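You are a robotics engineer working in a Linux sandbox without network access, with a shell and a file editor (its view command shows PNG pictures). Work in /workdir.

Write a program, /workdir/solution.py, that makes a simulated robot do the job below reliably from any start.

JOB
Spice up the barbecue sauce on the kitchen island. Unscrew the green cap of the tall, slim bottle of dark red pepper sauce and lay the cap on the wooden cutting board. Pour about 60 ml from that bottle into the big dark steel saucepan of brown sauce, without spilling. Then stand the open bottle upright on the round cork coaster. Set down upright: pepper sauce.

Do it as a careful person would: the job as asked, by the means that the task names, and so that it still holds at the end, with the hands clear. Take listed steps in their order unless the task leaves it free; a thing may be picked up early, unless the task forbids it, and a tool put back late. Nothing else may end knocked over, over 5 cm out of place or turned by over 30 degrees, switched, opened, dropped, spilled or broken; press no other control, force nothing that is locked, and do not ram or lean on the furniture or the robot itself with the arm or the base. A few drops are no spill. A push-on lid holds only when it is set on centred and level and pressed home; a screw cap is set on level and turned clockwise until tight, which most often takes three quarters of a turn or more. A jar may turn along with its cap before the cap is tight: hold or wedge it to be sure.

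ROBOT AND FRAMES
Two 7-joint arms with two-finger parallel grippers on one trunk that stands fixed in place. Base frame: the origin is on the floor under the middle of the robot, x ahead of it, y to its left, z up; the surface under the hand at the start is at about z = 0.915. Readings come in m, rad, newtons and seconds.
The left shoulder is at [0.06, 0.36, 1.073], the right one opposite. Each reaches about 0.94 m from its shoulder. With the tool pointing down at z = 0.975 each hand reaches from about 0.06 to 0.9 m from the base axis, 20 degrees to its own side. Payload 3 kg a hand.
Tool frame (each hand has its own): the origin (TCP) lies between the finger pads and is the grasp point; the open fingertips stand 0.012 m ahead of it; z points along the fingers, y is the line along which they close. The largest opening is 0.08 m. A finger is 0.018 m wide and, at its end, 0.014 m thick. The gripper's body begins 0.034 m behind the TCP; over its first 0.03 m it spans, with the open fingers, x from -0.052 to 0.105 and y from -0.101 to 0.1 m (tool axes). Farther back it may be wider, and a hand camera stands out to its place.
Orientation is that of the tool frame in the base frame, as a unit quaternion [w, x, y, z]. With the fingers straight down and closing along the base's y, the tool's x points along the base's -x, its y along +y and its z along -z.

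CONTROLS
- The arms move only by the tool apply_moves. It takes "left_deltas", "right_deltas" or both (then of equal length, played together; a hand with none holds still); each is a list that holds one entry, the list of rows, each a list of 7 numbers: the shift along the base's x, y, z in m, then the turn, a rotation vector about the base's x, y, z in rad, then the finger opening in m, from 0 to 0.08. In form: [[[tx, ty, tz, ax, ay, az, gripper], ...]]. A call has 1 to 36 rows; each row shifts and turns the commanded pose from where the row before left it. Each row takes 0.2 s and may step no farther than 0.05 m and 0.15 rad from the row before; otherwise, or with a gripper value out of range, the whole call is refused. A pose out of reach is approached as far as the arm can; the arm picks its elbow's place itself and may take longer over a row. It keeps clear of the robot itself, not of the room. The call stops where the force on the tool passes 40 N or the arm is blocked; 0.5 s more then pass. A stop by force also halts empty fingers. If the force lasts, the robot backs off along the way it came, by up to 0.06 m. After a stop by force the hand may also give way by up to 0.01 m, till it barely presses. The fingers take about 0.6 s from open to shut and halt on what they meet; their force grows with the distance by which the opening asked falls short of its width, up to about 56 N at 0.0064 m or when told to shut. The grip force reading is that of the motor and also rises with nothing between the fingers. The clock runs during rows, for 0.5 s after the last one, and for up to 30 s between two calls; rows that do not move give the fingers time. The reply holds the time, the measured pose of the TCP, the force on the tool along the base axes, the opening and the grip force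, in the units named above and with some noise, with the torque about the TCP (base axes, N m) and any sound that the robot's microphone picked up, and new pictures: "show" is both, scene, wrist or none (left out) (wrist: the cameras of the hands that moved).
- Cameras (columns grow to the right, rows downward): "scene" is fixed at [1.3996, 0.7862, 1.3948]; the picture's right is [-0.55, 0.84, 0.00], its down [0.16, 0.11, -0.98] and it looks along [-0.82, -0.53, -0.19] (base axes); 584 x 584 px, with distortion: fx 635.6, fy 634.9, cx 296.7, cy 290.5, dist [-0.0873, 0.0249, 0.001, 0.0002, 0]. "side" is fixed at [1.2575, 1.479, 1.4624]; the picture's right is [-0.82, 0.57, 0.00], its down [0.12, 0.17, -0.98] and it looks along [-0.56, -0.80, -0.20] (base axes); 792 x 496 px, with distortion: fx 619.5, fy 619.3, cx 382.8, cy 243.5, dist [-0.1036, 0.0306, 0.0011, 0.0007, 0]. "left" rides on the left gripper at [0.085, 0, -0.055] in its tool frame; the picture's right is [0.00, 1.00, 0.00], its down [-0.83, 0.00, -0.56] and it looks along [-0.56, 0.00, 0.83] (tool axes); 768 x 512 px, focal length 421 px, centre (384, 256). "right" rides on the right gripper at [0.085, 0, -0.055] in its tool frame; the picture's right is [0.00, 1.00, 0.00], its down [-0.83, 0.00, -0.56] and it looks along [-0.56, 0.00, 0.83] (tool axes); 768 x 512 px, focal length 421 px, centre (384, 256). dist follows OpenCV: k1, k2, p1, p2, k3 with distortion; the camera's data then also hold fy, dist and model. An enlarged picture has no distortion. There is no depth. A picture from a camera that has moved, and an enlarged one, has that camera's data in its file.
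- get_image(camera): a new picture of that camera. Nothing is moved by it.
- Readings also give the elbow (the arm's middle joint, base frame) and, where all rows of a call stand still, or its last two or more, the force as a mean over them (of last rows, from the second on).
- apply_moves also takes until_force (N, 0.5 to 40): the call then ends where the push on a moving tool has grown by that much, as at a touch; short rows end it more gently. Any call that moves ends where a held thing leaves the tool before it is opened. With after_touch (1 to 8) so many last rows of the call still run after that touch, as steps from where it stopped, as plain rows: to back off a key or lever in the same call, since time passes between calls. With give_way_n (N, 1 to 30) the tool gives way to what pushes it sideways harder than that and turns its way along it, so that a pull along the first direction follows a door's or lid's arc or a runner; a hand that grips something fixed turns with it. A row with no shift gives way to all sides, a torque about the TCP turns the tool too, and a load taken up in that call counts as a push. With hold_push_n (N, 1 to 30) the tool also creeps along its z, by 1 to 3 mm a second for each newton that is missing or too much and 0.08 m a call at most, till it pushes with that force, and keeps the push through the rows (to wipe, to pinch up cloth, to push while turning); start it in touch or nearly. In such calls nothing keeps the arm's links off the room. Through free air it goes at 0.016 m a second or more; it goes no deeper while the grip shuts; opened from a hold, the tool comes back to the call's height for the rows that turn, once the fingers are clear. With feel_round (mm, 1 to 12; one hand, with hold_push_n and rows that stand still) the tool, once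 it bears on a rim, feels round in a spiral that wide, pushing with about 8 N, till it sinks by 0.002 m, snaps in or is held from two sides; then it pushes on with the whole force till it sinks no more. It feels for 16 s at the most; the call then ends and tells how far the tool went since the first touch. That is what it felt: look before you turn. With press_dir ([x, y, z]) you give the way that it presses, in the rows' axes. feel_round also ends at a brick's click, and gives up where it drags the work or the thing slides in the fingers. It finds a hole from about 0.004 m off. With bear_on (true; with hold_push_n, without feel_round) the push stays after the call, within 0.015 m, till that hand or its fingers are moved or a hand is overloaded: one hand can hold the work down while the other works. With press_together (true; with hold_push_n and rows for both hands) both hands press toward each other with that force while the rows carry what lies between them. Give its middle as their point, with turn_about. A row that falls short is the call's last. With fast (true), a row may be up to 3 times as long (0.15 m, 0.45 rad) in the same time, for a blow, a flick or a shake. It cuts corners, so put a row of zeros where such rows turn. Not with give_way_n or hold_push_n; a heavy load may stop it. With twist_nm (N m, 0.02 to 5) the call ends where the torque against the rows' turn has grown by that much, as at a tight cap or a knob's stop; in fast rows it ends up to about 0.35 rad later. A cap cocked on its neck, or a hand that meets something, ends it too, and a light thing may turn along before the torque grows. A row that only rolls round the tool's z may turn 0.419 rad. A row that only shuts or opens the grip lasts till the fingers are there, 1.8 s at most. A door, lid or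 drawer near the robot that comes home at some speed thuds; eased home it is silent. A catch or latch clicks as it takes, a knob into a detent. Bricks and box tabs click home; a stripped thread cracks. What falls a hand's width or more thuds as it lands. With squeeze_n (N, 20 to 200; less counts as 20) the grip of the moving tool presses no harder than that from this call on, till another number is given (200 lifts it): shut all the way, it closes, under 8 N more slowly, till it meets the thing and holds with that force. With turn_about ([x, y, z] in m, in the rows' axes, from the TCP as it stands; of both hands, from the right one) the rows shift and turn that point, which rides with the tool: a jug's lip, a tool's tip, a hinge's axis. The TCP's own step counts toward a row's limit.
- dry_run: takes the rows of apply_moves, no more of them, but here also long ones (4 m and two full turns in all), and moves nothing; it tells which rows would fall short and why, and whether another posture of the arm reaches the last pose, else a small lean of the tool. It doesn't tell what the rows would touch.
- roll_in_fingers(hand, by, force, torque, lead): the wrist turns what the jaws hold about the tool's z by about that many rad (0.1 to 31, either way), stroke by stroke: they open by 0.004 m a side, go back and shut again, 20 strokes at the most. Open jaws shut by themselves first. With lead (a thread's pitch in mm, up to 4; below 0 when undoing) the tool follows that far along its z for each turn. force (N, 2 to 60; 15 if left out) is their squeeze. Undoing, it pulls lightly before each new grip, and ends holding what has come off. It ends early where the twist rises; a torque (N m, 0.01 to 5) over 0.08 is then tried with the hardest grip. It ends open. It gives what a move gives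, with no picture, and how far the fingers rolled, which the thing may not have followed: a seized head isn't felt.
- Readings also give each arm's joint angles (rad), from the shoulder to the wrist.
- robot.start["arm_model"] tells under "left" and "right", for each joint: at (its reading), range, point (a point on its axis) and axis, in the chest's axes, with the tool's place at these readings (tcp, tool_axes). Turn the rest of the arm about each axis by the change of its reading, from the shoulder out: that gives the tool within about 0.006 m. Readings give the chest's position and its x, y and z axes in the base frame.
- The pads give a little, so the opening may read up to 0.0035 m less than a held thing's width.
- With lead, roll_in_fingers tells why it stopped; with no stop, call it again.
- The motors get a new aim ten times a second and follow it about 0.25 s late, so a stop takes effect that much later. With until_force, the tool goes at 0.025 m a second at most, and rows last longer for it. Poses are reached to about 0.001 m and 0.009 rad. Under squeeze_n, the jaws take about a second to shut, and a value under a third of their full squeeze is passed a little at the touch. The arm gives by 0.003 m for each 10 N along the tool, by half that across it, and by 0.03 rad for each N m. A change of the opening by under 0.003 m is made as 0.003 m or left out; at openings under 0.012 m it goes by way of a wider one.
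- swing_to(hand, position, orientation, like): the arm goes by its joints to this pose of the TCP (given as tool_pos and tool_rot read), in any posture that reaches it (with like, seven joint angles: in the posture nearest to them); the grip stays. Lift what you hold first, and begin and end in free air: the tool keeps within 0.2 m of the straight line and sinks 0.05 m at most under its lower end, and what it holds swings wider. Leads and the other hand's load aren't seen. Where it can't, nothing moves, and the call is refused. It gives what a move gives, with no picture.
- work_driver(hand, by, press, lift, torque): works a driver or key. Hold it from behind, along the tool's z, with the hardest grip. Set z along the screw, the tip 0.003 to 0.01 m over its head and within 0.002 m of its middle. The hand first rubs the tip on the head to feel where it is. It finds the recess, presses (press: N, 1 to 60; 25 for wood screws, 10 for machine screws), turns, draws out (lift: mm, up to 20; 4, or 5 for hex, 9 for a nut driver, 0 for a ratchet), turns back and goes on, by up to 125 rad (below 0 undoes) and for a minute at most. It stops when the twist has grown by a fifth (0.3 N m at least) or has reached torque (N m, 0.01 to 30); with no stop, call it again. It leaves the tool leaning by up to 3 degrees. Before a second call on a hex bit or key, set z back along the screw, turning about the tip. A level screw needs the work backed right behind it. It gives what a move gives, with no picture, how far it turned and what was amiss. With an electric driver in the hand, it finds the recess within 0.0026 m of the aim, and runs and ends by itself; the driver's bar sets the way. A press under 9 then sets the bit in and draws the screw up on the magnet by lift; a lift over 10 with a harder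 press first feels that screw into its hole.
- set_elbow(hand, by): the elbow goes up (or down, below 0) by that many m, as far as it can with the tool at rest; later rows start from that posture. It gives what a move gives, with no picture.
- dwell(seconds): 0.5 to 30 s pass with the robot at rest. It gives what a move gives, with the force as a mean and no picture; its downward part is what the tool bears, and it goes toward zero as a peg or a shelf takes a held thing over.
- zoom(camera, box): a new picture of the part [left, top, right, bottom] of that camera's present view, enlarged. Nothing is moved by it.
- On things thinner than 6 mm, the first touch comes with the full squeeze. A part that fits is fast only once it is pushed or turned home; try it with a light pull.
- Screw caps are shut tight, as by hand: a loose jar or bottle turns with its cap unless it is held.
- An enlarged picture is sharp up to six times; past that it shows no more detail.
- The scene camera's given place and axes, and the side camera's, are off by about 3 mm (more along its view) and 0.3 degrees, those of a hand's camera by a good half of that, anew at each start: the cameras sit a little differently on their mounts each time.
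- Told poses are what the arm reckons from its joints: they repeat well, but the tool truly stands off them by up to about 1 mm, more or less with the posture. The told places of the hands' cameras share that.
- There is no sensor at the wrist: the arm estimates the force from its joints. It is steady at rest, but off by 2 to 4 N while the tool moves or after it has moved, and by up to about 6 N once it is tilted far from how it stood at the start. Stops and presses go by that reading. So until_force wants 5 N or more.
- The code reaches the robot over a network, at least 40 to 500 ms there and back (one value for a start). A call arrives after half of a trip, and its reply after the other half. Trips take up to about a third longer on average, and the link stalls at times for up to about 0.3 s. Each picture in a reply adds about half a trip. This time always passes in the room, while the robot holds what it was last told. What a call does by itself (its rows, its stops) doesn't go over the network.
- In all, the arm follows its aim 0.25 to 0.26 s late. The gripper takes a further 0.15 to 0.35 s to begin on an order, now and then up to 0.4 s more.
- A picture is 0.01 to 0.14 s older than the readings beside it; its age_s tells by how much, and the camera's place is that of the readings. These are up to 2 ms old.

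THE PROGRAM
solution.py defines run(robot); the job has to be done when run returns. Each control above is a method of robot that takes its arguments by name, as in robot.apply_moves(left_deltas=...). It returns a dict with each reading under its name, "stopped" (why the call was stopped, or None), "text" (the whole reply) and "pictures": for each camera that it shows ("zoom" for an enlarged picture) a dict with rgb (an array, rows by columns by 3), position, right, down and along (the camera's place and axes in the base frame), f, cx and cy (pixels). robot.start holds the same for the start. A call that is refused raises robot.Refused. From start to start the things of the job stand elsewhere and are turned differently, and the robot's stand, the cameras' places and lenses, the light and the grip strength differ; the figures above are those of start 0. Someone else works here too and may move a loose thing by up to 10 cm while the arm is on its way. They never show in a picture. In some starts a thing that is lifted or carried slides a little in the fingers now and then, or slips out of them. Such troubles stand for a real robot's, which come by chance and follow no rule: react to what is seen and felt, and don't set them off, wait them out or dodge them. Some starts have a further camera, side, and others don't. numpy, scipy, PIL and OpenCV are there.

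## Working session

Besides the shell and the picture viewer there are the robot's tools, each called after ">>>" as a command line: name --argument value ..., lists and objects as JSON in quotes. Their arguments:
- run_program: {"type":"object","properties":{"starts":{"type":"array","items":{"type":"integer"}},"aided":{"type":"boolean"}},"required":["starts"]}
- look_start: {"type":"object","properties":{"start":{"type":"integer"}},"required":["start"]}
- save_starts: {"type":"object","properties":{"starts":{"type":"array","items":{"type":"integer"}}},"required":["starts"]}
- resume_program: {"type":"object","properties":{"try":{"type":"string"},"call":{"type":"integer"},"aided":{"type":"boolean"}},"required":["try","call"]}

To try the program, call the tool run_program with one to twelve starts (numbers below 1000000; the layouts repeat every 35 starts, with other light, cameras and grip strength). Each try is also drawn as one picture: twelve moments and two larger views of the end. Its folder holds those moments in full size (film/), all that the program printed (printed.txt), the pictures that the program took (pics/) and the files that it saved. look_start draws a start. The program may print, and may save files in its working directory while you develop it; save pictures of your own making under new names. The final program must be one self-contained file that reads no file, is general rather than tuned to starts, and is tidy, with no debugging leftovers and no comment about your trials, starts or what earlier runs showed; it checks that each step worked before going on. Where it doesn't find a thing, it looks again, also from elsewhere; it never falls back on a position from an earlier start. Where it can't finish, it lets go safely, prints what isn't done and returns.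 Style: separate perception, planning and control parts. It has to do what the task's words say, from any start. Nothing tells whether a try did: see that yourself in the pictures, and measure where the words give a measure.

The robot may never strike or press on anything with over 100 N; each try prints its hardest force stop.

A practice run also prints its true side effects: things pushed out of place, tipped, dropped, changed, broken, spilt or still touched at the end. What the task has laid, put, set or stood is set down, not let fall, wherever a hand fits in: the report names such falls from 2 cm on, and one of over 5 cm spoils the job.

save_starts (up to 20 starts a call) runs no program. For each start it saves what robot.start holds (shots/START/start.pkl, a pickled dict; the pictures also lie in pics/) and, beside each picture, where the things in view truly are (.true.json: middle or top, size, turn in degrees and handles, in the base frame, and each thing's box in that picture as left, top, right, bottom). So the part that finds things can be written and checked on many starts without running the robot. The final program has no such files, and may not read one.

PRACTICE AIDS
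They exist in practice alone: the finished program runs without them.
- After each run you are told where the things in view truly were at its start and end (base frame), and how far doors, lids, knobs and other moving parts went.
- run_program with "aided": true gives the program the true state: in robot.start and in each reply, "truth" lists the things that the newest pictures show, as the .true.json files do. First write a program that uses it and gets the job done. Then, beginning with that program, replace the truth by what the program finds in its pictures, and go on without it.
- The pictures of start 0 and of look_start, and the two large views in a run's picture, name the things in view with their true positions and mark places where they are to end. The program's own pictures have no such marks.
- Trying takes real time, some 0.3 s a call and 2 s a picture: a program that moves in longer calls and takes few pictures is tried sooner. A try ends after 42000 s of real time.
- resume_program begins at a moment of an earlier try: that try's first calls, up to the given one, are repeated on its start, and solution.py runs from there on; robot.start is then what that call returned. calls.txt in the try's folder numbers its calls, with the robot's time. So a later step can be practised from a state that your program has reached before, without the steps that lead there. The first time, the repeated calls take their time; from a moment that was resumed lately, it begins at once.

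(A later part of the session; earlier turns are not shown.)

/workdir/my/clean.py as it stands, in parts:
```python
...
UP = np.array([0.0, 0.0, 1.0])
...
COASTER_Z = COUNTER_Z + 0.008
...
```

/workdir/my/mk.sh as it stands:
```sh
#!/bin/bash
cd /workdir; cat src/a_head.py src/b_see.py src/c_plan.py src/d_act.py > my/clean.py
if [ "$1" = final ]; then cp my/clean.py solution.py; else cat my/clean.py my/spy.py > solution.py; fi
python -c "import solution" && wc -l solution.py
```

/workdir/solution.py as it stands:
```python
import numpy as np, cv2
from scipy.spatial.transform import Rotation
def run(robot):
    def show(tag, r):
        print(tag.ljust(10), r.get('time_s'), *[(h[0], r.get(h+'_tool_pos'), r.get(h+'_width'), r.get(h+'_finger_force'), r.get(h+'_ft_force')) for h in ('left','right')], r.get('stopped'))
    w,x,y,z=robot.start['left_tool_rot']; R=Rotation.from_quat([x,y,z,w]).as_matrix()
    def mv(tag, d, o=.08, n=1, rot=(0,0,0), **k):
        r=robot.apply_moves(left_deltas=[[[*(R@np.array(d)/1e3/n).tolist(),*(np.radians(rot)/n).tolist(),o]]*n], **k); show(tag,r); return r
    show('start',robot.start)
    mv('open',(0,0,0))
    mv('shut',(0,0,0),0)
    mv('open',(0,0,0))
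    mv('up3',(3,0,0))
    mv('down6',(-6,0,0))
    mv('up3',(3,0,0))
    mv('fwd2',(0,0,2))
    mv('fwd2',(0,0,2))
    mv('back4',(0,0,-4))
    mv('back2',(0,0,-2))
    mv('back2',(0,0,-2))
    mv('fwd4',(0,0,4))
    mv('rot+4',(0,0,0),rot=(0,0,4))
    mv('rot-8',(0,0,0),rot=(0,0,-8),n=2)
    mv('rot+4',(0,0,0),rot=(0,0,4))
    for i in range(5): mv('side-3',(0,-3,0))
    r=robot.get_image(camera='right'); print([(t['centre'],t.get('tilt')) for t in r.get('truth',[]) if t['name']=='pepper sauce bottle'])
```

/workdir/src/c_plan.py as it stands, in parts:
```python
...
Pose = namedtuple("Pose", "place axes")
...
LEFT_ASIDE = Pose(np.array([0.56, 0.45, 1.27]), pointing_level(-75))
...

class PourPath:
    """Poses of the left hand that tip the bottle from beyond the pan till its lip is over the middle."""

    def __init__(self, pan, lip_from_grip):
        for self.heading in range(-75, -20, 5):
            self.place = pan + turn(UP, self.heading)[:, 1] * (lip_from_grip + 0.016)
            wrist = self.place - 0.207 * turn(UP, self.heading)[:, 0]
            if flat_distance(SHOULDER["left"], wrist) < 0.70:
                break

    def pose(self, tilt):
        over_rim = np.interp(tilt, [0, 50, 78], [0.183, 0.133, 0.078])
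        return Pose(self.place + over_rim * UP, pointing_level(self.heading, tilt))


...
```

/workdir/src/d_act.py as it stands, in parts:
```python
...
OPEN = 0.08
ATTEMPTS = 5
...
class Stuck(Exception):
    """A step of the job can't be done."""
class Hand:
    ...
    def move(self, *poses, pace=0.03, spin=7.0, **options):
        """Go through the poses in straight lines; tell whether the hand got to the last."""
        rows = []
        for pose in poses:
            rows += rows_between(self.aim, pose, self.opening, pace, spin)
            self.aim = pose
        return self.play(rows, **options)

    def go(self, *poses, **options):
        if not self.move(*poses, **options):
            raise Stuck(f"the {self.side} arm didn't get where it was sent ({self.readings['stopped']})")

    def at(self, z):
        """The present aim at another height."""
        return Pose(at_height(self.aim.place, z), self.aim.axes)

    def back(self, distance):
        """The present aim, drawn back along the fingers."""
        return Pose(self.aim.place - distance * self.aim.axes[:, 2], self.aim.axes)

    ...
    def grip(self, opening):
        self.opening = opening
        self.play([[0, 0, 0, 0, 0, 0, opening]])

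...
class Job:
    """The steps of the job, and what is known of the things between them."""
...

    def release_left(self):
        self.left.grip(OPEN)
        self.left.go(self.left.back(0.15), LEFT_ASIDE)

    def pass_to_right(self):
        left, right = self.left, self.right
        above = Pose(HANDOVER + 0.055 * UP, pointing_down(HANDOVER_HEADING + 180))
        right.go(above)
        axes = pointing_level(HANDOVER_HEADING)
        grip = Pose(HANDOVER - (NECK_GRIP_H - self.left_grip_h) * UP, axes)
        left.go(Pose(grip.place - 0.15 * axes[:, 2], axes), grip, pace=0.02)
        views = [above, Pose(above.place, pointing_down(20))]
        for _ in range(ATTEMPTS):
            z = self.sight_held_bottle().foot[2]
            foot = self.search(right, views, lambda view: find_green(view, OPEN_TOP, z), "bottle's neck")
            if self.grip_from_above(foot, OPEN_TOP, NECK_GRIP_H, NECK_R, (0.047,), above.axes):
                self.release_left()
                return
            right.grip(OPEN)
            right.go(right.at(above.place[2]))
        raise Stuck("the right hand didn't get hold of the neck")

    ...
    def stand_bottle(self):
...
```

```bash
cd /workdir && head -8 runs/016_start4144/printed.txt; tail -n 12 runs/014_start4144/calls.txt | cut -c1-200
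```

```text
start      161.4 ('l', [0.381, -0.0496, 1.2796], 0.0564, 39.4, [-0.8, 0.0, -8.4]) ('r', [0.3802, -0.0548, 1.4012], 0.0282, 43.9, [-1.2, -0.4, -0.5]) None
open       162.6 ('l', [0.3772, -0.0496, 1.2796], 0.0789, 0.0, [-9.0, 5.4, -7.8]) ('r', [0.3843, -0.0573, 1.4013], 0.0282, 44.2, [8.7, -4.1, -1.6]) None
shut       164.5 ('l', [0.3806, -0.0493, 1.2792], 0.0564, 44.4, [0.4, -1.0, -2.6]) ('r', [0.3801, -0.0546, 1.4005], 0.0282, 44.0, [-1.8, 1.2, -1.0]) None
open       166.1 ('l', [0.3771, -0.0495, 1.2796], 0.0789, 0.0, [-10.0, 3.2, -7.2]) ('r', [0.3845, -0.0574, 1.4013], 0.0282, 44.4, [10.4, -4.9, 0.0]) None
up3        167.1 ('l', [0.3808, -0.0497, 1.2829], 0.0801, 0.1, [-1.0, 1.1, -2.8]) ('r', [0.3811, -0.0552, 1.3989], 0.0282, 43.7, [0.4, -0.4, 0.1]) None
down6      167.9 ('l', [0.3806, -0.0487, 1.2772], 0.0801, 0.0, [-0.7, 1.4, -1.4]) ('r', [0.3803, -0.0549, 1.3995], 0.0282, 43.9, [0.3, -0.1, 0.2]) None
up3        168.7 ('l', [0.3798, -0.0494, 1.2804], 0.0801, 0.1, [-0.2, 0.3, -1.7]) ('r', [0.3802, -0.0549, 1.3995], 0.0282, 44.2, [0.1, -0.1, 0.1]) None
fwd2       169.6 ('l', [0.3794, -0.0515, 1.28], 0.0801, 0.1, [-0.1, 0.8, -1.1]) ('r', [0.3804, -0.0549, 1.3994], 0.0282, 43.8, [0.4, 0.0, 0.1]) None
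71 157.1 s apply_moves
72 157.2 s get_image
73 159.8 s apply_moves
74 159.9 s get_image
75 161.4 s apply_moves
76 162.6 s apply_moves
77 163.9 s apply_moves
78 164.7 s apply_moves
79 166.1 s apply_moves
80 166.2 s get_image
81 166.4 s get_image
82 166.5 s get_image
```

```bash
cd /workdir && python - <<'E'
s=open('solution.py').read()
i=s.index("    mv('open',(0,0,0))")
s=s[:i]+'''    r0=mv('open',(0,0,0))
    r=mv('back45',(0,0,-45),n=9,until_force=6)
    d=(np.array(robot.start['left_tool_pos'])-r['left_tool_pos'])@R*1e3
    mv('return',(0,0,d[2]))
    mv('down4',(-4,0,0))
    mv('up8',(8,0,0))
    mv('down4',(-4,0,0))
    r=mv('back45',(0,0,-45),n=9,until_force=6)
    r=robot.get_image(camera='right'); print([(t['centre'],t.get('tilt')) for t in r.get('truth',[]) if t['name']=='pepper sauce bottle'])
'''
open('solution.py','w').write(s)
E
```

```text
(no output)
```

>>> resume_program --try "014_start4144" --call 75 --aided true

```text
start 4144: the program ran to its end; ended at 169 s after 8 calls; force stops 0; side effects: pepper sauce is still touched; picture: runs/017_start4144/film.png
truly, at the start (base frame, m): pepper sauce bottle middle [0.264, -0.182, 1.041], turned 104.0 degrees; wooden cutting board middle [0.438, 0.299, 0.926], turned 90.0 degrees; steel saucepan middle [0.353, 0.333, 1.011], turned -169.0 degrees; cork coaster middle [0.339, -0.333, 0.919], turned -16.0 degrees; lid middle [0.363, -0.037, 1.127], turned 94.0 degrees; banded bunch of collard greens middle [0.413, -0.539, 1.115], turned 90.0 degrees; lid middle [0.264, -0.182, 1.156], turned 104.0 degrees; whiskey bottle middle [0.363, -0.037, 1.025], turned 94.0 degrees; cookbook middle [0.488, -0.363, 1.052], turned 93.0 degrees; first chapters of the cookbook middle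 [0.496, -0.362, 1.046], turned to 0.0 degrees (shut 0.0, open 165.0); cookbook cover middle [0.501, -0.361, 1.047], turned to 0.0 degrees (shut 0.0, open 175.0); glass measuring jug middle [0.411, -0.16, 0.978], turned 95.0 degrees; tomato middle [0.541, 0.121, 0.97]; empty ramekin middle [0.532, -0.004, 0.941], turned 90.0 degrees; wooden spoon middle [0.426, 0.143, 0.944], turned -157.0 degrees; pig-shaped vase middle [0.387, -0.56, 1.03], turned 128.0 degrees
truly, at the end (base frame, m): pepper sauce bottle middle [0.388, -0.049, 1.297], turned 114.0 degrees; wooden cutting board middle [0.438, 0.299, 0.926], turned 90.0 degrees; steel saucepan middle [0.353, 0.333, 1.011], turned -169.0 degrees; cork coaster middle [0.339, -0.333, 0.919], turned -16.0 degrees; lid middle [0.363, -0.037, 1.127], turned 94.0 degrees; whiskey bottle middle [0.363, -0.037, 1.025], turned 94.0 degrees; glass measuring jug middle [0.411, -0.16, 0.978], turned 95.0 degrees; empty ramekin middle [0.532, -0.004, 0.941], turned 90.0 degrees; wooden spoon middle [0.426, 0.143, 0.944], turned -157.0 degrees; tomato middle [0.541, 0.121, 0.97]; lid middle [0.325, 0.164, 0.952], turned -19.0 degrees; salt ramekin middle [0.552, -0.133, 0.941], turned 90.0 degrees; cookbook middle [0.488, -0.363, 1.052], turned 93.0 degrees; cookbook cover middle [0.501, -0.361, 1.047], turned to 0.0 degrees (shut 0.0, open 175.0); first chapters of the cookbook middle [0.496, -0.362, 1.046], turned to 0.0 degrees (shut 0.0, open 165.0); honey dipper middle [0.578, -0.24, 0.962], turned 88.0 degrees
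truly, parts that move: first chapters of the cookbook turns from 0 (shut) to 165 (open) degrees: 0 at the start, 0 to 0 on the way, 0 at the end; cookbook cover turns from 0 (shut) to 175 (open) degrees: 0 at the start, 0 to 0 on the way, 0 at the end
start      161.4 ('l', [0.381, -0.0496, 1.2796], 0.0564, 39.4, [-0.8, 0.0, -8.4]) ('r', [0.3802, -0.0548, 1.4012], 0.0282, 43.9, [-1.2, -0.4, -0.5]) None
open       162.6 ('l', [0.3772, -0.0496, 1.2796], 0.0789, 0.0, [-9.0, 5.4, -7.8]) ('r', [0.3843, -0.0573, 1.4013], 0.0282, 44.2, [8.7, -4.1, -1.6]) None
back45     163.8 ('l', [0.3772, -0.0467, 1.2785], 0.0799, 0.0, [-1.4, 0.9, -6.2]) ('r', [0.3848, -0.0558, 1.4002], 0.0282, 43.7, [-0.1, -0.6, 0.0]) stopped in row 3 (left hand): the force on the tool changed by as much as was asked; the commanded pose now lies on the row's line, as far along as the tool got
return     164.7 ('l', [0.3771, -0.0478, 1.2784], 0.0799, 0.1, [-1.4, 3.6, -6.7]) ('r', [0.3847, -0.0563, 1.4002], 0.0282, 44.2, [-0.6, -1.7, -0.2]) None
down4      165.5 ('l', [0.3771, -0.0474, 1.2763], 0.0799, 0.0, [-2.1, 3.0, 0.1]) ('r', [0.3846, -0.0557, 1.3979], 0.0282, 44.4, [-0.9, -1.4, -2.2]) None
up8        166.3 ('l', [0.3771, -0.0476, 1.2807], 0.0797, 0.1, [-3.6, 3.1, -9.3]) ('r', [0.3845, -0.0564, 1.4022], 0.0282, 44.1, [0.5, -3.3, -0.5]) None
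down4      167.1 ('l', [0.3772, -0.0479, 1.2785], 0.0797, 0.0, [-2.3, 4.0, -4.6]) ('r', [0.3846, -0.0562, 1.4004], 0.0282, 44.3, [1.1, -2.7, -0.2]) None
back45     168.4 ('l', [0.3779, -0.0433, 1.2779], 0.0797, 0.1, [-1.8, 3.1, -5.8]) ('r', [0.3846, -0.0544, 1.3996], 0.0281, 43.8, [1.1, -2.0, -1.1]) stopped in row 3 (left hand): the force on the tool changed by as much as was asked; the commanded pose now lies on the row's line, as far along as the tool got
[([0.388, -0.05, 1.297], 1)]
```

```bash
cd /workdir && cat runs/017_start4144/printed.txt | cut -c1-330
```

```text
start      161.4 ('l', [0.381, -0.0496, 1.2796], 0.0564, 39.4, [-0.8, 0.0, -8.4]) ('r', [0.3802, -0.0548, 1.4012], 0.0282, 43.9, [-1.2, -0.4, -0.5]) None
open       162.6 ('l', [0.3772, -0.0496, 1.2796], 0.0789, 0.0, [-9.0, 5.4, -7.8]) ('r', [0.3843, -0.0573, 1.4013], 0.0282, 44.2, [8.7, -4.1, -1.6]) None
back45     163.8 ('l', [0.3772, -0.0467, 1.2785], 0.0799, 0.0, [-1.4, 0.9, -6.2]) ('r', [0.3848, -0.0558, 1.4002], 0.0282, 43.7, [-0.1, -0.6, 0.0]) stopped in row 3 (left hand): the force on the tool changed by as much as was asked; the commanded pose now lies on the row's line, as far along as the tool got
return     164.7 ('l', [0.3771, -0.0478, 1.2784], 0.0799, 0.1, [-1.4, 3.6, -6.7]) ('r', [0.3847, -0.0563, 1.4002], 0.0282, 44.2, [-0.6, -1.7, -0.2]) None
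down4      165.5 ('l', [0.3771, -0.0474, 1.2763], 0.0799, 0.0, [-2.1, 3.0, 0.1]) ('r', [0.3846, -0.0557, 1.3979], 0.0282, 44.4, [-0.9, -1.4, -2.2]) None
up8        166.3 ('l', [0.3771, -0.0476, 1.2807], 0.0797, 0.1, [-3.6, 3.1, -9.3]) ('r', [0.3845, -0.0564, 1.4022], 0.0282, 44.1, [0.5, -3.3, -0.5]) None
down4      167.1 ('l', [0.3772, -0.0479, 1.2785], 0.0797, 0.0, [-2.3, 4.0, -4.6]) ('r', [0.3846, -0.0562, 1.4004], 0.0282, 44.3, [1.1, -2.7, -0.2]) None
back45     168.4 ('l', [0.3779, -0.0433, 1.2779], 0.0797, 0.1, [-1.8, 3.1, -5.8]) ('r', [0.3846, -0.0544, 1.3996], 0.0281, 43.8, [1.1, -2.0, -1.1]) stopped in row 3 (left hand): the force on the tool changed by as much as was asked; the commanded pose now lies on the row's line, as far along as the tool got
[([0.388, -0.05, 1.297], 1)]
```

```bash
cd /workdir && python - <<'E'
s=open('src/d_act.py').read()
old=s[s.index("    def release_left(self):"):s.index("    def pass_to_right(self):")]
new='''    def release_left(self):
        """Open the left hand and take it off the bottle that the right holds, without dragging it along.

        A finger that clings to the glass is stripped off by a stroke along the bottle.
        """
        left, right = self.left, self.right
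        left_grip, right_grip = left.aim, right.aim
        left.grip(OPEN)
        for _ in range(ATTEMPTS):
            left.go(*[left.at(left_grip.place[2] + rise) for rise in (-0.015, 0.005, 0)], pace=0.005)
            if left.move(left.back(0.045), pace=0.005, until_force=7):
                left.go(left.back(0.105), LEFT_ASIDE)
                return
            right.go(right_grip)
            left.go(left_grip)
        left.grip(0)
        raise Stuck("the left hand didn't come off the bottle")

'''
s=s.replace(old,new)
open('src/d_act.py','w').write(s)
E
grep -n "aim = " src/d_act.py
```

```text
22:        self.aim = self.pose
51:                self.aim = self.pose
60:            self.aim = pose
92:        self.aim = self.pose
365:        left.aim, right.aim = left.pose, right.pose
```

```bash
cd /workdir && python - <<'E'
s=open('src/d_act.py').read()
s=s.replace("""            right.go(right_grip)
            left.go(left_grip)
""","""            right.aim = right.pose
            right.go(right_grip)
            left.go(left_grip)
""")
open('src/d_act.py','w').write(s)
E
cat > my/probe_release.py <<'E'

def _run(robot):
    job = Job(robot); job.left.opening = job.right.opening = 0
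    job.coaster = np.array([.339, -.333, COASTER_Z]); job.cap_is_off = True
    if SKIP:
        go = job.left.go; n = [0]
        def g(*a, **k):
            n[0] += 1
            if n[0] > 1: go(*a, **k)
        job.left.go = g
    job.release_left(); job.stand_bottle()
E
my/mk.sh; (echo "SKIP=False"; cat my/probe_release.py) >> solution.py
```

```text
1005 solution.py
```

>>> resume_program --try "014_start4144" --call 75 --aided true

```text
start 4144: the program ran to its end; ended at 197 s after 23 calls; force stops 0; side effects: none; picture: runs/018_start4144/film.png
truly, at the start (base frame, m): pepper sauce bottle middle [0.264, -0.182, 1.041], turned 104.0 degrees; wooden cutting board middle [0.438, 0.299, 0.926], turned 90.0 degrees; steel saucepan middle [0.353, 0.333, 1.011], turned -169.0 degrees; cork coaster middle [0.339, -0.333, 0.919], turned -16.0 degrees; lid middle [0.363, -0.037, 1.127], turned 94.0 degrees; banded bunch of collard greens middle [0.413, -0.539, 1.115], turned 90.0 degrees; lid middle [0.264, -0.182, 1.156], turned 104.0 degrees; whiskey bottle middle [0.363, -0.037, 1.025], turned 94.0 degrees; cookbook middle [0.488, -0.363, 1.052], turned 93.0 degrees; first chapters of the cookbook middle [0.496, -0.362, 1.046], turned to 0.0 degrees (shut 0.0, open 165.0); cookbook cover middle [0.501, -0.361, 1.047], turned to 0.0 degrees (shut 0.0, open 175.0); glass measuring jug middle [0.411, -0.16, 0.978], turned 95.0 degrees; tomato middle [0.541, 0.121, 0.97]; empty ramekin middle [0.532, -0.004, 0.941], turned 90.0 degrees; wooden spoon middle [0.426, 0.143, 0.944], turned -157.0 degrees; pig-shaped vase middle [0.387, -0.56, 1.03], turned 128.0 degrees
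truly, at the end (base frame, m): pepper sauce bottle middle [0.339, -0.335, 1.049], turned 9.0 degrees; wooden cutting board middle [0.438, 0.299, 0.926], turned 90.0 degrees; steel saucepan middle [0.353, 0.333, 1.011], turned -169.0 degrees; cork coaster middle [0.339, -0.333, 0.919], turned -16.0 degrees; banded bunch of collard greens middle [0.413, -0.539, 1.115], turned 90.0 degrees; cookbook middle [0.488, -0.363, 1.052], turned 93.0 degrees; first chapters of the cookbook middle [0.496, -0.362, 1.046], turned to 0.0 degrees (shut 0.0, open 165.0); cookbook cover middle [0.501, -0.361, 1.047], turned to 0.0 degrees (shut 0.0, open 175.0); lid middle [0.363, -0.037, 1.127], turned 94.0 degrees; red spatula middle [0.478, 0.49, 0.944], turned 180.0 degrees; pig-shaped vase middle [0.387, -0.56, 1.03], turned 128.0 degrees; glass measuring jug middle [0.411, -0.16, 0.978], turned 95.0 degrees; teaspoon middle [0.641, 0.307, 0.955], turned -124.0 degrees; mustard ramekin middle [0.656, 0.327, 0.941], turned 90.0 degrees; whiskey bottle middle [0.363, -0.037, 1.025], turned 94.0 degrees; spice tin lid middle [0.275, -0.55, 0.921], turned 90.0 degrees
truly, parts that move: first chapters of the cookbook turns from 0 (shut) to 165 (open) degrees: 0 at the start, 0 to 0 on the way, 0 at the end; cookbook cover turns from 0 (shut) to 175 (open) degrees: 0 at the start, 0 to 0 on the way, 0 at the end
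```

```bash
cd /workdir && sed -E 's/q\[[^]]*\]//' runs/018_start4144/log.txt | cut -c1-200; sed -i 's/^SKIP=False/SKIP=True/' solution.py
```

```text
#1  162.6 release_left apply l p[0.3772, -0.0496, 1.2796]  F[-9.0, 5.4, -7.8] w0.0789 g0.0 
#2  164.9 release_left apply l p[0.377, -0.0495, 1.2797]  F[-11.1, 5.6, -7.9] w0.0789 g0.1 
#3  166.1 release_left apply l p[0.3773, -0.0459, 1.2787]  F[-2.3, -0.2, -4.5] w0.0799 g0.0 stopped in row 3 (left hand): the force on the tool changed by as much as was asked; the commanded pose now 
#4  166.9 release_left apply r p[0.382, -0.0559, 1.4008]  F[6.7, -2.2, -0.2] w0.0282 g43.8 
#5  167.9 release_left apply l p[0.3811, -0.0502, 1.2804]  F[-1.3, 1.5, -1.8] w0.0801 g0.0 
#6  170.1 release_left apply l p[0.3814, -0.0498, 1.2802]  F[-0.5, 1.0, -1.2] w0.0801 g0.1 
#7  172.5 release_left apply l p[0.3962, -0.007, 1.2803]  F[-3.0, -0.1, -1.0] w0.0801 g0.0 
#8  176.5 release_left apply l p[0.5592, 0.4495, 1.2706]  F[-2.0, -0.8, -1.8] w0.0801 g0.1 
#9  179.9 stand_bottle.lower_onto_coaster apply r p[0.3088, -0.133, 1.4008]  F[0.5, -0.9, -0.6] w0.0281 g43.9 
   #10 pic1 right stand_bottle.lower_onto_coaster bottle [0.312, -0.132, 1.295] tilt 0 inhand [ -4.   1. 106.] cap [-21. 297. 449.] t0
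       find_coaster -> [ 0.3378 -0.3357  0.923 ]
#11  185.3 stand_bottle.lower_onto_coaster apply r p[0.3378, -0.3347, 1.1915]  F[-0.4, -0.3, -0.6] w0.0281 g44.0 
   #12 pic2 right stand_bottle.lower_onto_coaster bottle [0.341, -0.338, 1.086] tilt 0 inhand [ -4.  -0. 106.] cap [307. 395. 237.] t0
       find_coaster_under_bottle -> [ 0.3364 -0.3324  0.923 ]
#13  186.3 stand_bottle.lower_onto_coaster apply r p[0.336, -0.3324, 1.1918]  F[-1.0, -1.9, -0.4] w0.0281 g44.2 
#14  190.1 stand_bottle.lower_onto_coaster apply r p[0.3358, -0.3315, 1.1552]  F[-0.2, -1.7, 0.4] w0.0281 g43.9 stopped in row 16 (right hand): the force on the tool changed by as much as was asked; t
#15  191.2 stand_bottle.lower_onto_coaster apply r p[0.3358, -0.3315, 1.1552]  F[0.3, -1.4, 0.2] w0.0281 g43.9 stopped in row 3 (right hand): the force on the tool changed by as much as was asked; the
   #16 pic3 right stand_bottle.lower_onto_coaster bottle [0.339, -0.334, 1.05] tilt 0 inhand [ -4.   0. 105.] cap [303. 392. 202.] t0
       find_coaster_under_bottle -> [ 0.3363 -0.332   0.923 ]
#17  193.6 stand_bottle apply r p[0.336, -0.332, 1.1531]  F[0.7, -2.3, 0.2] w0.0797 g0.1 
#18  195.2 stand_bottle apply r p[0.3358, -0.3321, 1.2783]  F[0.3, -0.6, -0.6] w0.0797 g0.0 
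#19  196.0 stand_bottle apply r p[0.3359, -0.3321, 1.2782]  F[0.3, -0.6, -0.6] w0.0797 g0.0 
   #20 pic4 right stand_bottle bottle [0.339, -0.335, 1.049] tilt 0 inhand [ -4.  -0. 229.] cap [304. 393. 325.] t0
       find_green -> [ 0.3371 -0.3339  0.923 ]
END bottle-coaster [  0.  -2. 130.] tilt 0 cap-board [-113. -135.   26.] tilt 0
```

>>> resume_program --try "014_start4144" --call 75 --aided true

```text
start 4144: the program ran to its end; ended at 193 s after 21 calls; force stops 0; side effects: none; picture: runs/019_start4144/film.png
truly, at the start (base frame, m): pepper sauce bottle middle [0.264, -0.182, 1.041], turned 104.0 degrees; wooden cutting board middle [0.438, 0.299, 0.926], turned 90.0 degrees; steel saucepan middle [0.353, 0.333, 1.011], turned -169.0 degrees; cork coaster middle [0.339, -0.333, 0.919], turned -16.0 degrees; lid middle [0.363, -0.037, 1.127], turned 94.0 degrees; banded bunch of collard greens middle [0.413, -0.539, 1.115], turned 90.0 degrees; lid middle [0.264, -0.182, 1.156], turned 104.0 degrees; whiskey bottle middle [0.363, -0.037, 1.025], turned 94.0 degrees; cookbook middle [0.488, -0.363, 1.052], turned 93.0 degrees; first chapters of the cookbook middle [0.496, -0.362, 1.046], turned to 0.0 degrees (shut 0.0, open 165.0); cookbook cover middle [0.501, -0.361, 1.047], turned to 0.0 degrees (shut 0.0, open 175.0); glass measuring jug middle [0.411, -0.16, 0.978], turned 95.0 degrees; tomato middle [0.541, 0.121, 0.97]; empty ramekin middle [0.532, -0.004, 0.941], turned 90.0 degrees; wooden spoon middle [0.426, 0.143, 0.944], turned -157.0 degrees; pig-shaped vase middle [0.387, -0.56, 1.03], turned 128.0 degrees
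truly, at the end (base frame, m): pepper sauce bottle middle [0.339, -0.335, 1.049], turned 6.0 degrees; wooden cutting board middle [0.438, 0.299, 0.926], turned 90.0 degrees; steel saucepan middle [0.353, 0.333, 1.011], turned -169.0 degrees; cork coaster middle [0.339, -0.333, 0.919], turned -16.0 degrees; banded bunch of collard greens middle [0.413, -0.539, 1.115], turned 90.0 degrees; cookbook middle [0.488, -0.363, 1.052], turned 93.0 degrees; first chapters of the cookbook middle [0.496, -0.362, 1.046], turned to 0.0 degrees (shut 0.0, open 165.0); cookbook cover middle [0.501, -0.361, 1.047], turned to 0.0 degrees (shut 0.0, open 175.0); lid middle [0.363, -0.037, 1.127], turned 94.0 degrees; red spatula middle [0.478, 0.49, 0.944], turned 180.0 degrees; pig-shaped vase middle [0.387, -0.56, 1.03], turned 128.0 degrees; glass measuring jug middle [0.411, -0.16, 0.978], turned 95.0 degrees; teaspoon middle [0.641, 0.307, 0.955], turned -124.0 degrees; mustard ramekin middle [0.656, 0.327, 0.941], turned 90.0 degrees; whiskey bottle middle [0.363, -0.037, 1.025], turned 94.0 degrees; spice tin lid middle [0.275, -0.55, 0.921], turned 90.0 degrees
truly, parts that move: first chapters of the cookbook turns from 0 (shut) to 165 (open) degrees: 0 at the start, 0 to 0 on the way, 0 at the end; cookbook cover turns from 0 (shut) to 175 (open) degrees: 0 at the start, 0 to 0 on the way, 0 at the end
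```

```bash
cd /workdir && sed -E 's/q\[[^]]*\]//' runs/019_start4144/log.txt | cut -c1-200
```

```text
#1  162.6 release_left apply l p[0.3772, -0.0496, 1.2796]  F[-9.0, 5.4, -7.8] w0.0789 g0.0 
#2  163.8 release_left apply l p[0.3777, -0.046, 1.2784]  F[-1.5, 1.5, -6.3] w0.0799 g0.0 stopped in row 3 (left hand): the force on the tool changed by as much as was asked; the commanded pose now li
#3  164.7 release_left apply r p[0.3819, -0.0559, 1.4005]  F[6.3, -2.4, -0.8] w0.0282 g44.0 
#4  165.5 release_left apply l p[0.3767, -0.0499, 1.2797]  F[-12.3, 6.7, -6.7] w0.0787 g0.0 
#5  167.7 release_left apply l p[0.3809, -0.0501, 1.2807]  F[-1.4, 2.0, -1.7] w0.0801 g0.0 
#6  170.2 release_left apply l p[0.396, -0.0078, 1.2802]  F[-0.8, 0.2, -2.4] w0.0801 g0.1 
#7  174.2 release_left apply l p[0.5589, 0.4497, 1.2706]  F[-1.7, -1.2, -1.5] w0.0801 g0.1 
#8  177.5 stand_bottle.lower_onto_coaster apply r p[0.3087, -0.1327, 1.4006]  F[0.0, -1.1, -0.5] w0.0282 g44.5 
   #9 pic1 right stand_bottle.lower_onto_coaster bottle [0.312, -0.133, 1.298] tilt 0 inhand [ -4.   0. 103.] cap [-20. 298. 447.] t0
       find_coaster -> [ 0.3377 -0.3354  0.923 ]
#10  182.9 stand_bottle.lower_onto_coaster apply r p[0.3368, -0.3352, 1.1914]  F[-0.1, -0.8, 1.0] w0.0282 g43.7 
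   #11 pic2 right stand_bottle.lower_onto_coaster bottle [0.34, -0.338, 1.088] tilt 0 inhand [ -4.   0. 103.] cap [308. 394. 238.] t0
       find_coaster_under_bottle -> [ 0.3364 -0.3325  0.923 ]
#12  184.0 stand_bottle.lower_onto_coaster apply r p[0.336, -0.3317, 1.1917]  F[0.1, -0.9, 0.0] w0.0282 g44.2 
#13  187.9 stand_bottle.lower_onto_coaster apply r p[0.3361, -0.3323, 1.1524]  F[0.5, -1.5, 1.0] w0.0282 g44.5 stopped in row 16 (right hand): the force on the tool changed by as much as was asked; th
   #14 pic3 right stand_bottle.lower_onto_coaster bottle [0.339, -0.335, 1.05] tilt 0 inhand [ -4.  -0. 102.] cap [306. 391. 199.] t0
       find_coaster_under_bottle -> [ 0.3364 -0.3323  0.923 ]
#15  190.2 stand_bottle apply r p[0.3358, -0.3323, 1.1503]  F[0.2, -1.2, 0.2] w0.0801 g0.0 
#16  191.9 stand_bottle apply r p[0.3357, -0.3324, 1.2782]  F[0.4, -1.7, -1.3] w0.0801 g0.1 
#17  192.7 stand_bottle apply r p[0.3357, -0.3322, 1.2777]  F[0.4, -1.6, -1.1] w0.0801 g0.1 
   #18 pic4 right stand_bottle bottle [0.339, -0.335, 1.049] tilt 0 inhand [ -4.   0. 229.] cap [306. 392. 324.] t0
       find_green -> [ 0.337  -0.3342  0.923 ]
END bottle-coaster [  0.  -2. 130.] tilt 0 cap-board [-113. -135.   26.] tilt 0
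```

```bash
cd /workdir && python - <<'E'
s=open('src/d_act.py').read()
old=s[s.index("    def release_left(self):"):s.index("    def pass_to_right(self):")]
new='''    def release_left(self):
        """Open the left hand and take it off the bottle that the right holds, without dragging it along."""
        left, right = self.left, self.right
        left_grip, right_grip = left.aim, right.aim
        left.grip(OPEN)
        for attempt in range(ATTEMPTS):
            if left.move(left.back(0.045), pace=0.005, until_force=7):
                left.go(left.back(0.105), LEFT_ASIDE)
                return
            right.aim = right.pose
            right.go(right_grip)
            left.go(left_grip, *stripping_strokes(left_grip, 0.0015 * attempt), left_grip, pace=0.005)
        left.grip(0)
        raise Stuck("the left hand didn't come off the bottle")

'''
s=s.replace(old,new)
open('src/d_act.py','w').write(s)
s=open('src/c_plan.py').read()
s=s.replace('''class PourPath:''','''def stripping_strokes(grip, aside):
    """Poses that stroke the open hand along the upright bottle, to strip off a finger that clings to it."""
    return [Pose(grip.place + side * grip.axes[:, 1] + rise * UP, grip.axes)
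            for side in (aside, -aside) for rise in (-0.010, 0.005)]


class PourPath:''')
open('src/c_plan.py','w').write(s)
E
my/mk.sh; (echo "SKIP=False"; cat my/probe_release.py) >> solution.py; cat src/b_see.py
```

```text
1007 solution.py
# ======================================================================================
# Perception
# ======================================================================================

class View:
    """A hand camera's picture, its colour maps, and the way between pixels and places."""

    def __init__(self, picture):
        self.eye = np.asarray(picture["position"], float)
        self.axes = np.array([picture["right"], picture["down"], picture["along"]], float)
        self.focal = picture["f"]
        self.middle = np.array([picture["cx"], picture["cy"]]) - 0.5
        self.colour = cv2.GaussianBlur(np.asarray(picture["rgb"], np.float32), (0, 0), 1.0)
        r, g, b = np.moveaxis(self.colour, 2, 0)
        total = r + g + b + 20
        self.green = np.clip((g - np.maximum(r, b)) / total / 0.06, 0, 1)
        self.red = np.clip((r - np.maximum(g, b) - 2 * np.maximum(g - b, 0)) / total / 0.2, 0, 1)
        self.pink = np.log((r + 8) / (g + 8))
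        self.yellow = np.log((g + 8) / (b + 8))
        self.light = np.log(total)

    def project(self, places):
        local = (places - self.eye) @ self.axes.T
        return self.middle + self.focal * local[..., :2] / np.maximum(local[..., 2:], 1e-3)

    def on_plane(self, pixel, z):
        ray = np.append((pixel - self.middle) / self.focal, 1.0) @ self.axes
        return self.eye + ray * (z - self.eye[2]) / min(ray[2], -1e-3)

    @staticmethod
    def sample(field, pixels):
        """A colour map's values at a table of pixels; NaN outside the picture."""
        return cv2.remap(field, pixels.astype(np.float32), None, cv2.INTER_LINEAR,
                         borderMode=cv2.BORDER_CONSTANT, borderValue=(np.nan,) * 3)


def ring(radius, height, count=48):
    angles = np.linspace(0, 2 * np.pi, count, endpoint=False)
    return np.stack([radius * np.cos(angles), radius * np.sin(angles), np.full(count, height)], 1)


def facing(circle, way, least):
    """The points of a level circle that lie farther than a share of its radius along a way."""
    return circle[circle @ unit(at_height(way, 0)) > least * np.hypot(*circle[0, :2])]


def solid(*rings):
    """The points of a round thing, given as (radius, height) pairs."""
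    return np.concatenate([ring(radius, height) for radius, height in rings])


CAPPED_TOP = solid((0.0152, 0.207), (0.0177, 0.222), (CAP_R, CAP_TOP_H - 0.001))
OPEN_TOP = solid((0.0152, 0.2075), (0.0173, 0.222), (0.0173, 0.223))
LOOSE_CAP = solid((CAP_R, 0.0), (CAP_R, CAP_HEIGHT - 0.001))
COASTER = solid((COASTER_R, 0.0), (COASTER_R, -0.004))
SLEEVE = solid((0.0180, 0.0), (0.0162, 0.006))


def outline(view, body, place, count=90):
    """Evenly spaced points of a convex body along its outline at a place, and the outward normals there."""
    pixels = view.project(place + body)
    hull = cv2.convexHull(pixels.astype(np.float32), returnPoints=False)[:, 0]
    following = np.roll(hull, -1)
    sides = pixels[following] - pixels[hull]
    lengths = np.linalg.norm(sides, axis=1)
    ends = np.cumsum(lengths)
    along = (np.arange(count) + 0.5) / count * ends[-1]
    side = np.searchsorted(ends, along)
    rest = ((ends[side] - along) / lengths[side])[:, None]
    normals = sides[side] @ [[0, -1], [1, 0]] / lengths[side, None]
    return rest * body[hull[side]] + (1 - rest) * body[following[side]], normals


def edges_near(view, field, pixels, normals, reach, least):
    """How far along each normal a colour map falls most; NaN where it falls by too little."""
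    steps = np.arange(-reach - 2, reach + 2.1, 0.5)
    probes = pixels[:, None] + steps[:, None] * normals[:, None]
    profile, colours, steps = view.sample(field, probes), view.sample(view.colour, probes), steps[4:-4]
    fall = np.nan_to_num(profile[:, :-8] - profile[:, 8:])
    change = np.nan_to_num(np.linalg.norm(colours[:, 3:-5] - colours[:, 5:-3], axis=2))
    change *= abs(steps - steps[fall.argmax(1), None]) <= 2.5
    weight = np.maximum(change - 0.7 * change.max(1, keepdims=True), 0)
    offsets = (weight * steps).sum(1) / (weight.sum(1) + 1e-9)
    return np.where(fall.max(1) > least, offsets, np.nan), np.isfinite(profile[:, len(steps) // 2 + 4])


Fit = namedtuple("Fit", "place support")
FIXED = 3e-5


def best_of(fits):
    return max(fits, key=lambda fit: fit.support)


def fit_outline(view, field, body, start, leeway, reaches, least=0.35):
    """Shift a body till its outline lies on the edges of a colour map.

    leeway tells how far from its start it may be expected along each axis. The support is the share
    of the outline in the picture that ends on an edge.
    """
    place = start
    for reach in reaches:
        points, normals = outline(view, body, place)
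        pixels = view.project(place + points)
        offsets, visible = edges_near(view, field, pixels, normals, reach, least)
        found = np.isfinite(offsets)
        if found.sum() < 10:
            return Fit(place, 0.0)
        points, normals, targets = points[found], normals[found], (pixels + offsets[:, None] * normals)[found]

        def misses(where):
            return ((view.project(where + points) - targets) * normals).sum(1)

        def costs(where):
            return np.append(reach / 3 * np.arctan(misses(where) * 3 / reach), (where - start) / leeway)

        place = least_squares(costs, place, x_scale=leeway).x
    millimetre = 0.001 * view.focal / np.linalg.norm(place + points - view.eye, axis=1)
    return Fit(place, (abs(misses(place)) < np.maximum(1.5, 0.8 * millimetre)).sum() / max(visible.sum(), 1))


def find_green(view, body, z):
    """Where a green body stands whose heights count from z, or None."""
    mask = cv2.morphologyEx((view.green > 0.4).astype(np.uint8), cv2.MORPH_CLOSE, np.ones((7, 7)))
    fits = [Fit(None, 0.4)]
    for blob in cv2.findContours(mask, cv2.RETR_EXTERNAL, cv2.CHAIN_APPROX_SIMPLE)[0]:
        hull = cv2.moments(cv2.convexHull(blob))
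        if hull["m00"] < 60:
            continue
        centre = np.array([hull["m10"], hull["m01"]]) / hull["m00"]
        start = at_height(view.on_plane(centre, z + body[:, 2].mean() + 0.003), z)
        expected = cv2.contourArea(cv2.convexHull(view.project(start + body).astype(np.float32)))
        if 0.4 * expected < hull["m00"] < 1.6 * expected:
            reach = max(round(0.25 * np.sqrt(expected)), 6)
            reaches = (reach, reach // 2, max(reach // 5, 3))
            fits.append(fit_outline(view, view.green, body, start, [0.05, 0.05, FIXED], reaches, least=0.25))
    return best_of(fits).place


def edge_score(view, field, inner, outer):
    """For each row of paired points, by how much a colour map is higher at the inner ones."""
    fall = view.sample(field, view.project(inner)) - view.sample(field, view.project(outer))
    return np.nan_to_num(fall).mean(1)


def find_foot(view, foot):
    """The foot of an upright bottle that is expected about there, or None, from its red sleeve's lower edge."""
    centres = foot + (SLEEVE_H + np.arange(-0.04, 0.02, 0.001))[:, None] * UP
    edge = centres[:, None] + facing(ring(SLEEVE[0, 0], 0.0), view.eye - foot, 0.55)
    start = centres[edge_score(view, view.red, edge + 0.002 * UP, edge - 0.002 * UP).argmax()]
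    best = best_of(fit_outline(view, view.red, SLEEVE, start + aside * view.axes[0], [0.01] * 3, (40, 20, 10, 5, 3))
                   for aside in (0.0, -0.004, 0.004))
    return best.place - SLEEVE_H * UP if best.support > 0.35 and flat_distance(best.place, foot) < 0.02 else None


def find_sauce_level(view, foot):
    """How high the sauce stands over the foot of an upright bottle, or None, from its surface's far edge."""
    levels = np.arange(0.04, SLEEVE_H - 0.005, 0.0005)
    far = facing(ring(1.0, 0.0, 96), foot - view.eye, 0.1)
    edge = foot + levels[:, None, None] * UP + bore_at(levels)[:, None, None] * far
    level = levels[edge_score(view, view.red, edge - 0.002 * UP, edge + 0.002 * UP).argmax()]
    for reaches in ((16, 8), (6, 3)):
        fit = fit_outline(view, view.red, ring(bore_at(level), 0.0, 96), foot + level * UP, [FIXED, FIXED, 0.01], reaches)
        level = fit.place[2] - foot[2]
    return level if fit.support > 0.25 else None


class Plan:
    """A level plane in front of the robot as a view shows it, laid out as a map in x and y."""

    STEP = 0.003

    def __init__(self, view, z):
        x, y = np.meshgrid(np.arange(0.05, 1.0, self.STEP), np.arange(-0.8, 0.8, self.STEP), indexing="ij")
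        self.view = view
        self.places = np.stack([x, y, np.full(x.shape, z)], 2)
        self.pixels = view.project(self.places)

    def map(self, field):
        return self.view.sample(field, self.pixels)

    def slopes(self, field, soft):
        """The way a colour map rises, as complex numbers x + iy that near 1 in size past a soft slope."""
        along_x, along_y = np.gradient(cv2.GaussianBlur(self.map(field), (0, 0), 0.7))
        slope = np.nan_to_num(along_x + 1j * along_y)
        return slope / (abs(slope) + soft)

    def lines(self, field, soft):
        """The slopes with their angles doubled, so that a rise and a fall count alike."""
        slopes = self.slopes(field, soft)
        return slopes ** 2 / (abs(slopes) + 1e-9)

    def match(self, slopes, points, ways):
        """For each place, how well the slopes at these offsets from it agree with the ways."""
        cells = np.round(points[:, :2] / self.STEP).astype(int)
        size = abs(cells).max()
        kernel = np.zeros((2 * size + 1, 2 * size + 1), complex)
        np.add.at(kernel, tuple((size - cells).T), np.conj(ways) / len(ways))
        return fftconvolve(slopes, kernel, "same").real

    def peaks(self, score, count):
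        """The best places of a score, well apart from each other."""
        score = score.copy()
        for _ in range(count):
            cell = np.unravel_index(score.argmax(), score.shape)
            yield Fit(self.places[cell], score[cell])
            score[self.distance(self.places[cell]) < 0.03] = -1

    def distance(self, place):
        return np.linalg.norm(self.places[..., :2] - place[:2], axis=2)


def inward(circle):
    return -np.exp(1j * np.arctan2(circle[:, 1], circle[:, 0]))


def middling(values):
    values = values[np.isfinite(values)]
    return np.median(values) if values.size else np.nan


def fit_coaster(view, start):
    """The coaster's outline, fitted from a place if the near border there has the even hue of cork."""
    border = view.project(start + facing(ring(COASTER_R - 0.009, 0.0, 90), view.eye - start, 0.0))[None]
    pink, yellow = (middling(view.sample(field, border)) for field in (view.pink, view.yellow))
    cork = np.clip(1.5 - np.hypot(view.pink - pink, view.yellow - yellow) / 0.1, 0, 1)
    if 0.2 < pink < 0.55 and -0.12 < yellow - pink < 0.14 and (view.sample(cork, border) > 0.9).mean() > 0.4:
        return fit_outline(view, cork, COASTER, start, [0.01, 0.01, FIXED], (10, 6, 3))
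    return Fit(start, 0.0)


def find_coaster(view, before=None):
    """The middle of the coaster's top, or None. Where it was seen before, it is sought near there."""
    plan = Plan(view, COASTER_Z)
    circle = ring(COASTER_R, 0.0, 90)
    score = plan.match(plan.slopes(view.pink + view.yellow, 0.03), circle, inward(circle))
    if before is not None:
        score *= plan.distance(before) < FARTHEST_MOVED
    best = best_of(fit_coaster(view, peak.place) for peak in plan.peaks(score, 8))
    return best.place if best.support > 0.6 else None


def find_coaster_under_bottle(view, before):
    """The middle of the half hidden coaster if it still lies about where it was seen before, else None."""
    fit = fit_coaster(view, before)
    return fit.place if fit.support > 0.33 and flat_distance(fit.place, before) < 0.015 else None


def find_pan(view, before=None):
    """The middle of the saucepan's rim, or None: a circle of its size round olive brown sauce.

    Where it was seen before, the best such circle near that place is taken, whatever lies in it.
    """
    plan = Plan(view, PAN_RIM_Z)
    circle = ring(PAN_R, 0.0, 120)
    score = plan.match(plan.lines(view.light, 0.05), circle, inward(circle) ** 2)
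    if before is not None:
        fit = next(plan.peaks(score * (plan.distance(before) < FARTHEST_MOVED), 1))
        return fit.place if fit.support > 0.38 else None
    sauce = plan.map(view.yellow - view.pink) > 0.1
    for fit in plan.peaks(score, 3):
        if fit.support > 0.55 and sauce[plan.distance(fit.place) < PAN_R].mean() > 0.25:
            return fit.place
    return None


Board = namedtuple("Board", "middle yaw support")


def find_board(view, before=None):
    """The cutting board, or None: a rectangle of its size, pinker than the counter.

    Where it was seen before, it is sought only as far from there as someone might have moved it.
    """
    plan = Plan(view, BOARD_Z)
    slopes, lines = plan.slopes(view.pink, 0.01), plan.lines(view.light, 0.04)
    ways = np.repeat([1, 1j, -1, -1j], 60)
    edge = ways * (0.5 + 1j * np.tile(np.linspace(-0.47, 0.47, 60), 4))
    edge = edge.real * BOARD_SIZE[0] + 1j * edge.imag * BOARD_SIZE[1]
    yaws = np.arange(-90, 90, 2) if before is None else before.yaw + np.arange(-10, 11, 2)
    allowed = 1 if before is None else plan.distance(before.middle) < FARTHEST_MOVED
    best = Board(None, 0.0, 0.26)
    for yaw in yaws:
        spin = np.exp(1j * np.radians(yaw))
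        points = np.stack([(edge * spin).real, (edge * spin).imag], 1)
        score = 0.25 * plan.match(slopes, points, -ways * spin) + 0.75 * plan.match(lines, points, (ways * spin) ** 2)
        fit = next(plan.peaks(score * allowed, 1))
        best = best_of([best, Board(fit.place, yaw, fit.support)])
    return None if best.middle is None else best


def map_bare_board(view, board):
    """The bare places of the board, and how far each is from its edge and from the things on it."""
    plan = Plan(view, BOARD_Z)
    local = (plan.places - board.middle) @ turn(UP, board.yaw)
    bare = (abs(local[..., :2]) < BOARD_SIZE / 2).all(2)
    light, yellow, pink = (cv2.GaussianBlur(plan.map(field), (0, 0), 0.6)
                           for field in (view.light, view.yellow, view.pink))
    lit = bare & (light > middling(light[bare]) - 0.2)
    for values, leeway in ((light, 0.8), (yellow, 0.15), (pink, 0.15)):
        bare &= abs(values - middling(values[lit])) < leeway
    bare &= np.hypot(np.hypot(*np.gradient(light)) / 0.1, np.hypot(*np.gradient(yellow)) / 0.045) < 1
    room = cv2.distanceTransform(bare.astype(np.uint8), cv2.DIST_L2, 5) * Plan.STEP
    return plan.places[bare], room[bare]
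```

>>> resume_program --try "014_start4144" --call 75 --aided true

```text
start 4144: the program ran to its end; ended at 194 s after 20 calls; force stops 0; side effects: none; picture: runs/020_start4144/film.png
truly, at the start (base frame, m): pepper sauce bottle middle [0.264, -0.182, 1.041], turned 104.0 degrees; wooden cutting board middle [0.438, 0.299, 0.926], turned 90.0 degrees; steel saucepan middle [0.353, 0.333, 1.011], turned -169.0 degrees; cork coaster middle [0.339, -0.333, 0.919], turned -16.0 degrees; lid middle [0.363, -0.037, 1.127], turned 94.0 degrees; banded bunch of collard greens middle [0.413, -0.539, 1.115], turned 90.0 degrees; lid middle [0.264, -0.182, 1.156], turned 104.0 degrees; whiskey bottle middle [0.363, -0.037, 1.025], turned 94.0 degrees; cookbook middle [0.488, -0.363, 1.052], turned 93.0 degrees; first chapters of the cookbook middle [0.496, -0.362, 1.046], turned to 0.0 degrees (shut 0.0, open 165.0); cookbook cover middle [0.501, -0.361, 1.047], turned to 0.0 degrees (shut 0.0, open 175.0); glass measuring jug middle [0.411, -0.16, 0.978], turned 95.0 degrees; tomato middle [0.541, 0.121, 0.97]; empty ramekin middle [0.532, -0.004, 0.941], turned 90.0 degrees; wooden spoon middle [0.426, 0.143, 0.944], turned -157.0 degrees; pig-shaped vase middle [0.387, -0.56, 1.03], turned 128.0 degrees
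truly, at the end (base frame, m): pepper sauce bottle middle [0.339, -0.334, 1.049], turned 8.0 degrees; wooden cutting board middle [0.438, 0.299, 0.926], turned 90.0 degrees; steel saucepan middle [0.353, 0.333, 1.011], turned -169.0 degrees; cork coaster middle [0.339, -0.333, 0.919], turned -16.0 degrees; banded bunch of collard greens middle [0.413, -0.539, 1.115], turned 90.0 degrees; cookbook middle [0.488, -0.363, 1.052], turned 93.0 degrees; first chapters of the cookbook middle [0.496, -0.362, 1.046], turned to 0.0 degrees (shut 0.0, open 165.0); cookbook cover middle [0.501, -0.361, 1.047], turned to 0.0 degrees (shut 0.0, open 175.0); lid middle [0.363, -0.037, 1.127], turned 94.0 degrees; red spatula middle [0.478, 0.49, 0.944], turned 180.0 degrees; pig-shaped vase middle [0.387, -0.56, 1.03], turned 128.0 degrees; glass measuring jug middle [0.411, -0.16, 0.978], turned 95.0 degrees; teaspoon middle [0.641, 0.307, 0.955], turned -124.0 degrees; mustard ramekin middle [0.656, 0.327, 0.941], turned 90.0 degrees; whiskey bottle middle [0.363, -0.037, 1.025], turned 94.0 degrees; spice tin lid middle [0.275, -0.55, 0.921], turned 90.0 degrees
truly, parts that move: first chapters of the cookbook turns from 0 (shut) to 165 (open) degrees: 0 at the start, 0 to 0 on the way, 0 at the end; cookbook cover turns from 0 (shut) to 175 (open) degrees: 0 at the start, 0 to 0 on the way, 0 at the end
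```

```bash
cd /workdir && sed -E 's/q\[[^]]*\]//' runs/020_start4144/log.txt | cut -c1-160 | head -14; tail -1 runs/020_start4144/log.txt
```

```text
#1  162.6 release_left apply l p[0.3775, -0.0491, 1.2795]  F[-9.1, 6.3, -7.9] w0.0789 g0.0 
#2  163.8 release_left apply l p[0.3777, -0.046, 1.2784]  F[-1.4, 1.5, -6.7] w0.0799 g0.0 stopped in row 3 (left hand): the force on the tool changed by as much
#3  164.7 release_left apply r p[0.382, -0.0557, 1.401]  F[6.3, -1.9, -1.4] w0.0281 g44.2 
#4  168.3 release_left apply l p[0.3811, -0.0504, 1.2806]  F[-0.7, 0.8, -3.2] w0.0801 g0.0 
#5  170.7 release_left apply l p[0.3966, -0.0076, 1.2804]  F[-1.5, 1.0, -2.7] w0.0801 g0.0 
#6  174.7 release_left apply l p[0.5591, 0.4495, 1.2701]  F[-2.0, -1.6, -1.2] w0.0801 g0.0 
#7  178.1 stand_bottle.lower_onto_coaster apply r p[0.309, -0.1325, 1.4009]  F[1.3, -0.2, -0.5] w0.0281 g43.9 
   #8 pic1 right stand_bottle.lower_onto_coaster bottle [0.311, -0.132, 1.298] tilt 0 inhand [ -3.   0. 103.] cap [-19. 296. 449.] t0
       find_coaster -> [ 0.3373 -0.3356  0.923 ]
#9  183.5 stand_bottle.lower_onto_coaster apply r p[0.3372, -0.3345, 1.1915]  F[0.3, 0.0, -1.0] w0.0281 g44.0 
   #10 pic2 right stand_bottle.lower_onto_coaster bottle [0.34, -0.337, 1.089] tilt 0 inhand [ -5.  -0. 102.] cap [305. 393. 241.] t0
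       find_coaster_under_bottle -> [ 0.3366 -0.3329  0.923 ]
#11  184.6 stand_bottle.lower_onto_coaster apply r p[0.3367, -0.3323, 1.192]  F[-0.4, -0.6, -1.6] w0.0281 g44.8 
#12  188.4 stand_bottle.lower_onto_coaster apply r p[0.3363, -0.3322, 1.1524]  F[0.7, -0.7, 0.5] w0.0281 g44.2 stopped in row 16 (right hand): the force on the 
END bottle-coaster [  0.  -1. 130.] tilt 0 cap-board [-113. -135.   26.] tilt 0
```

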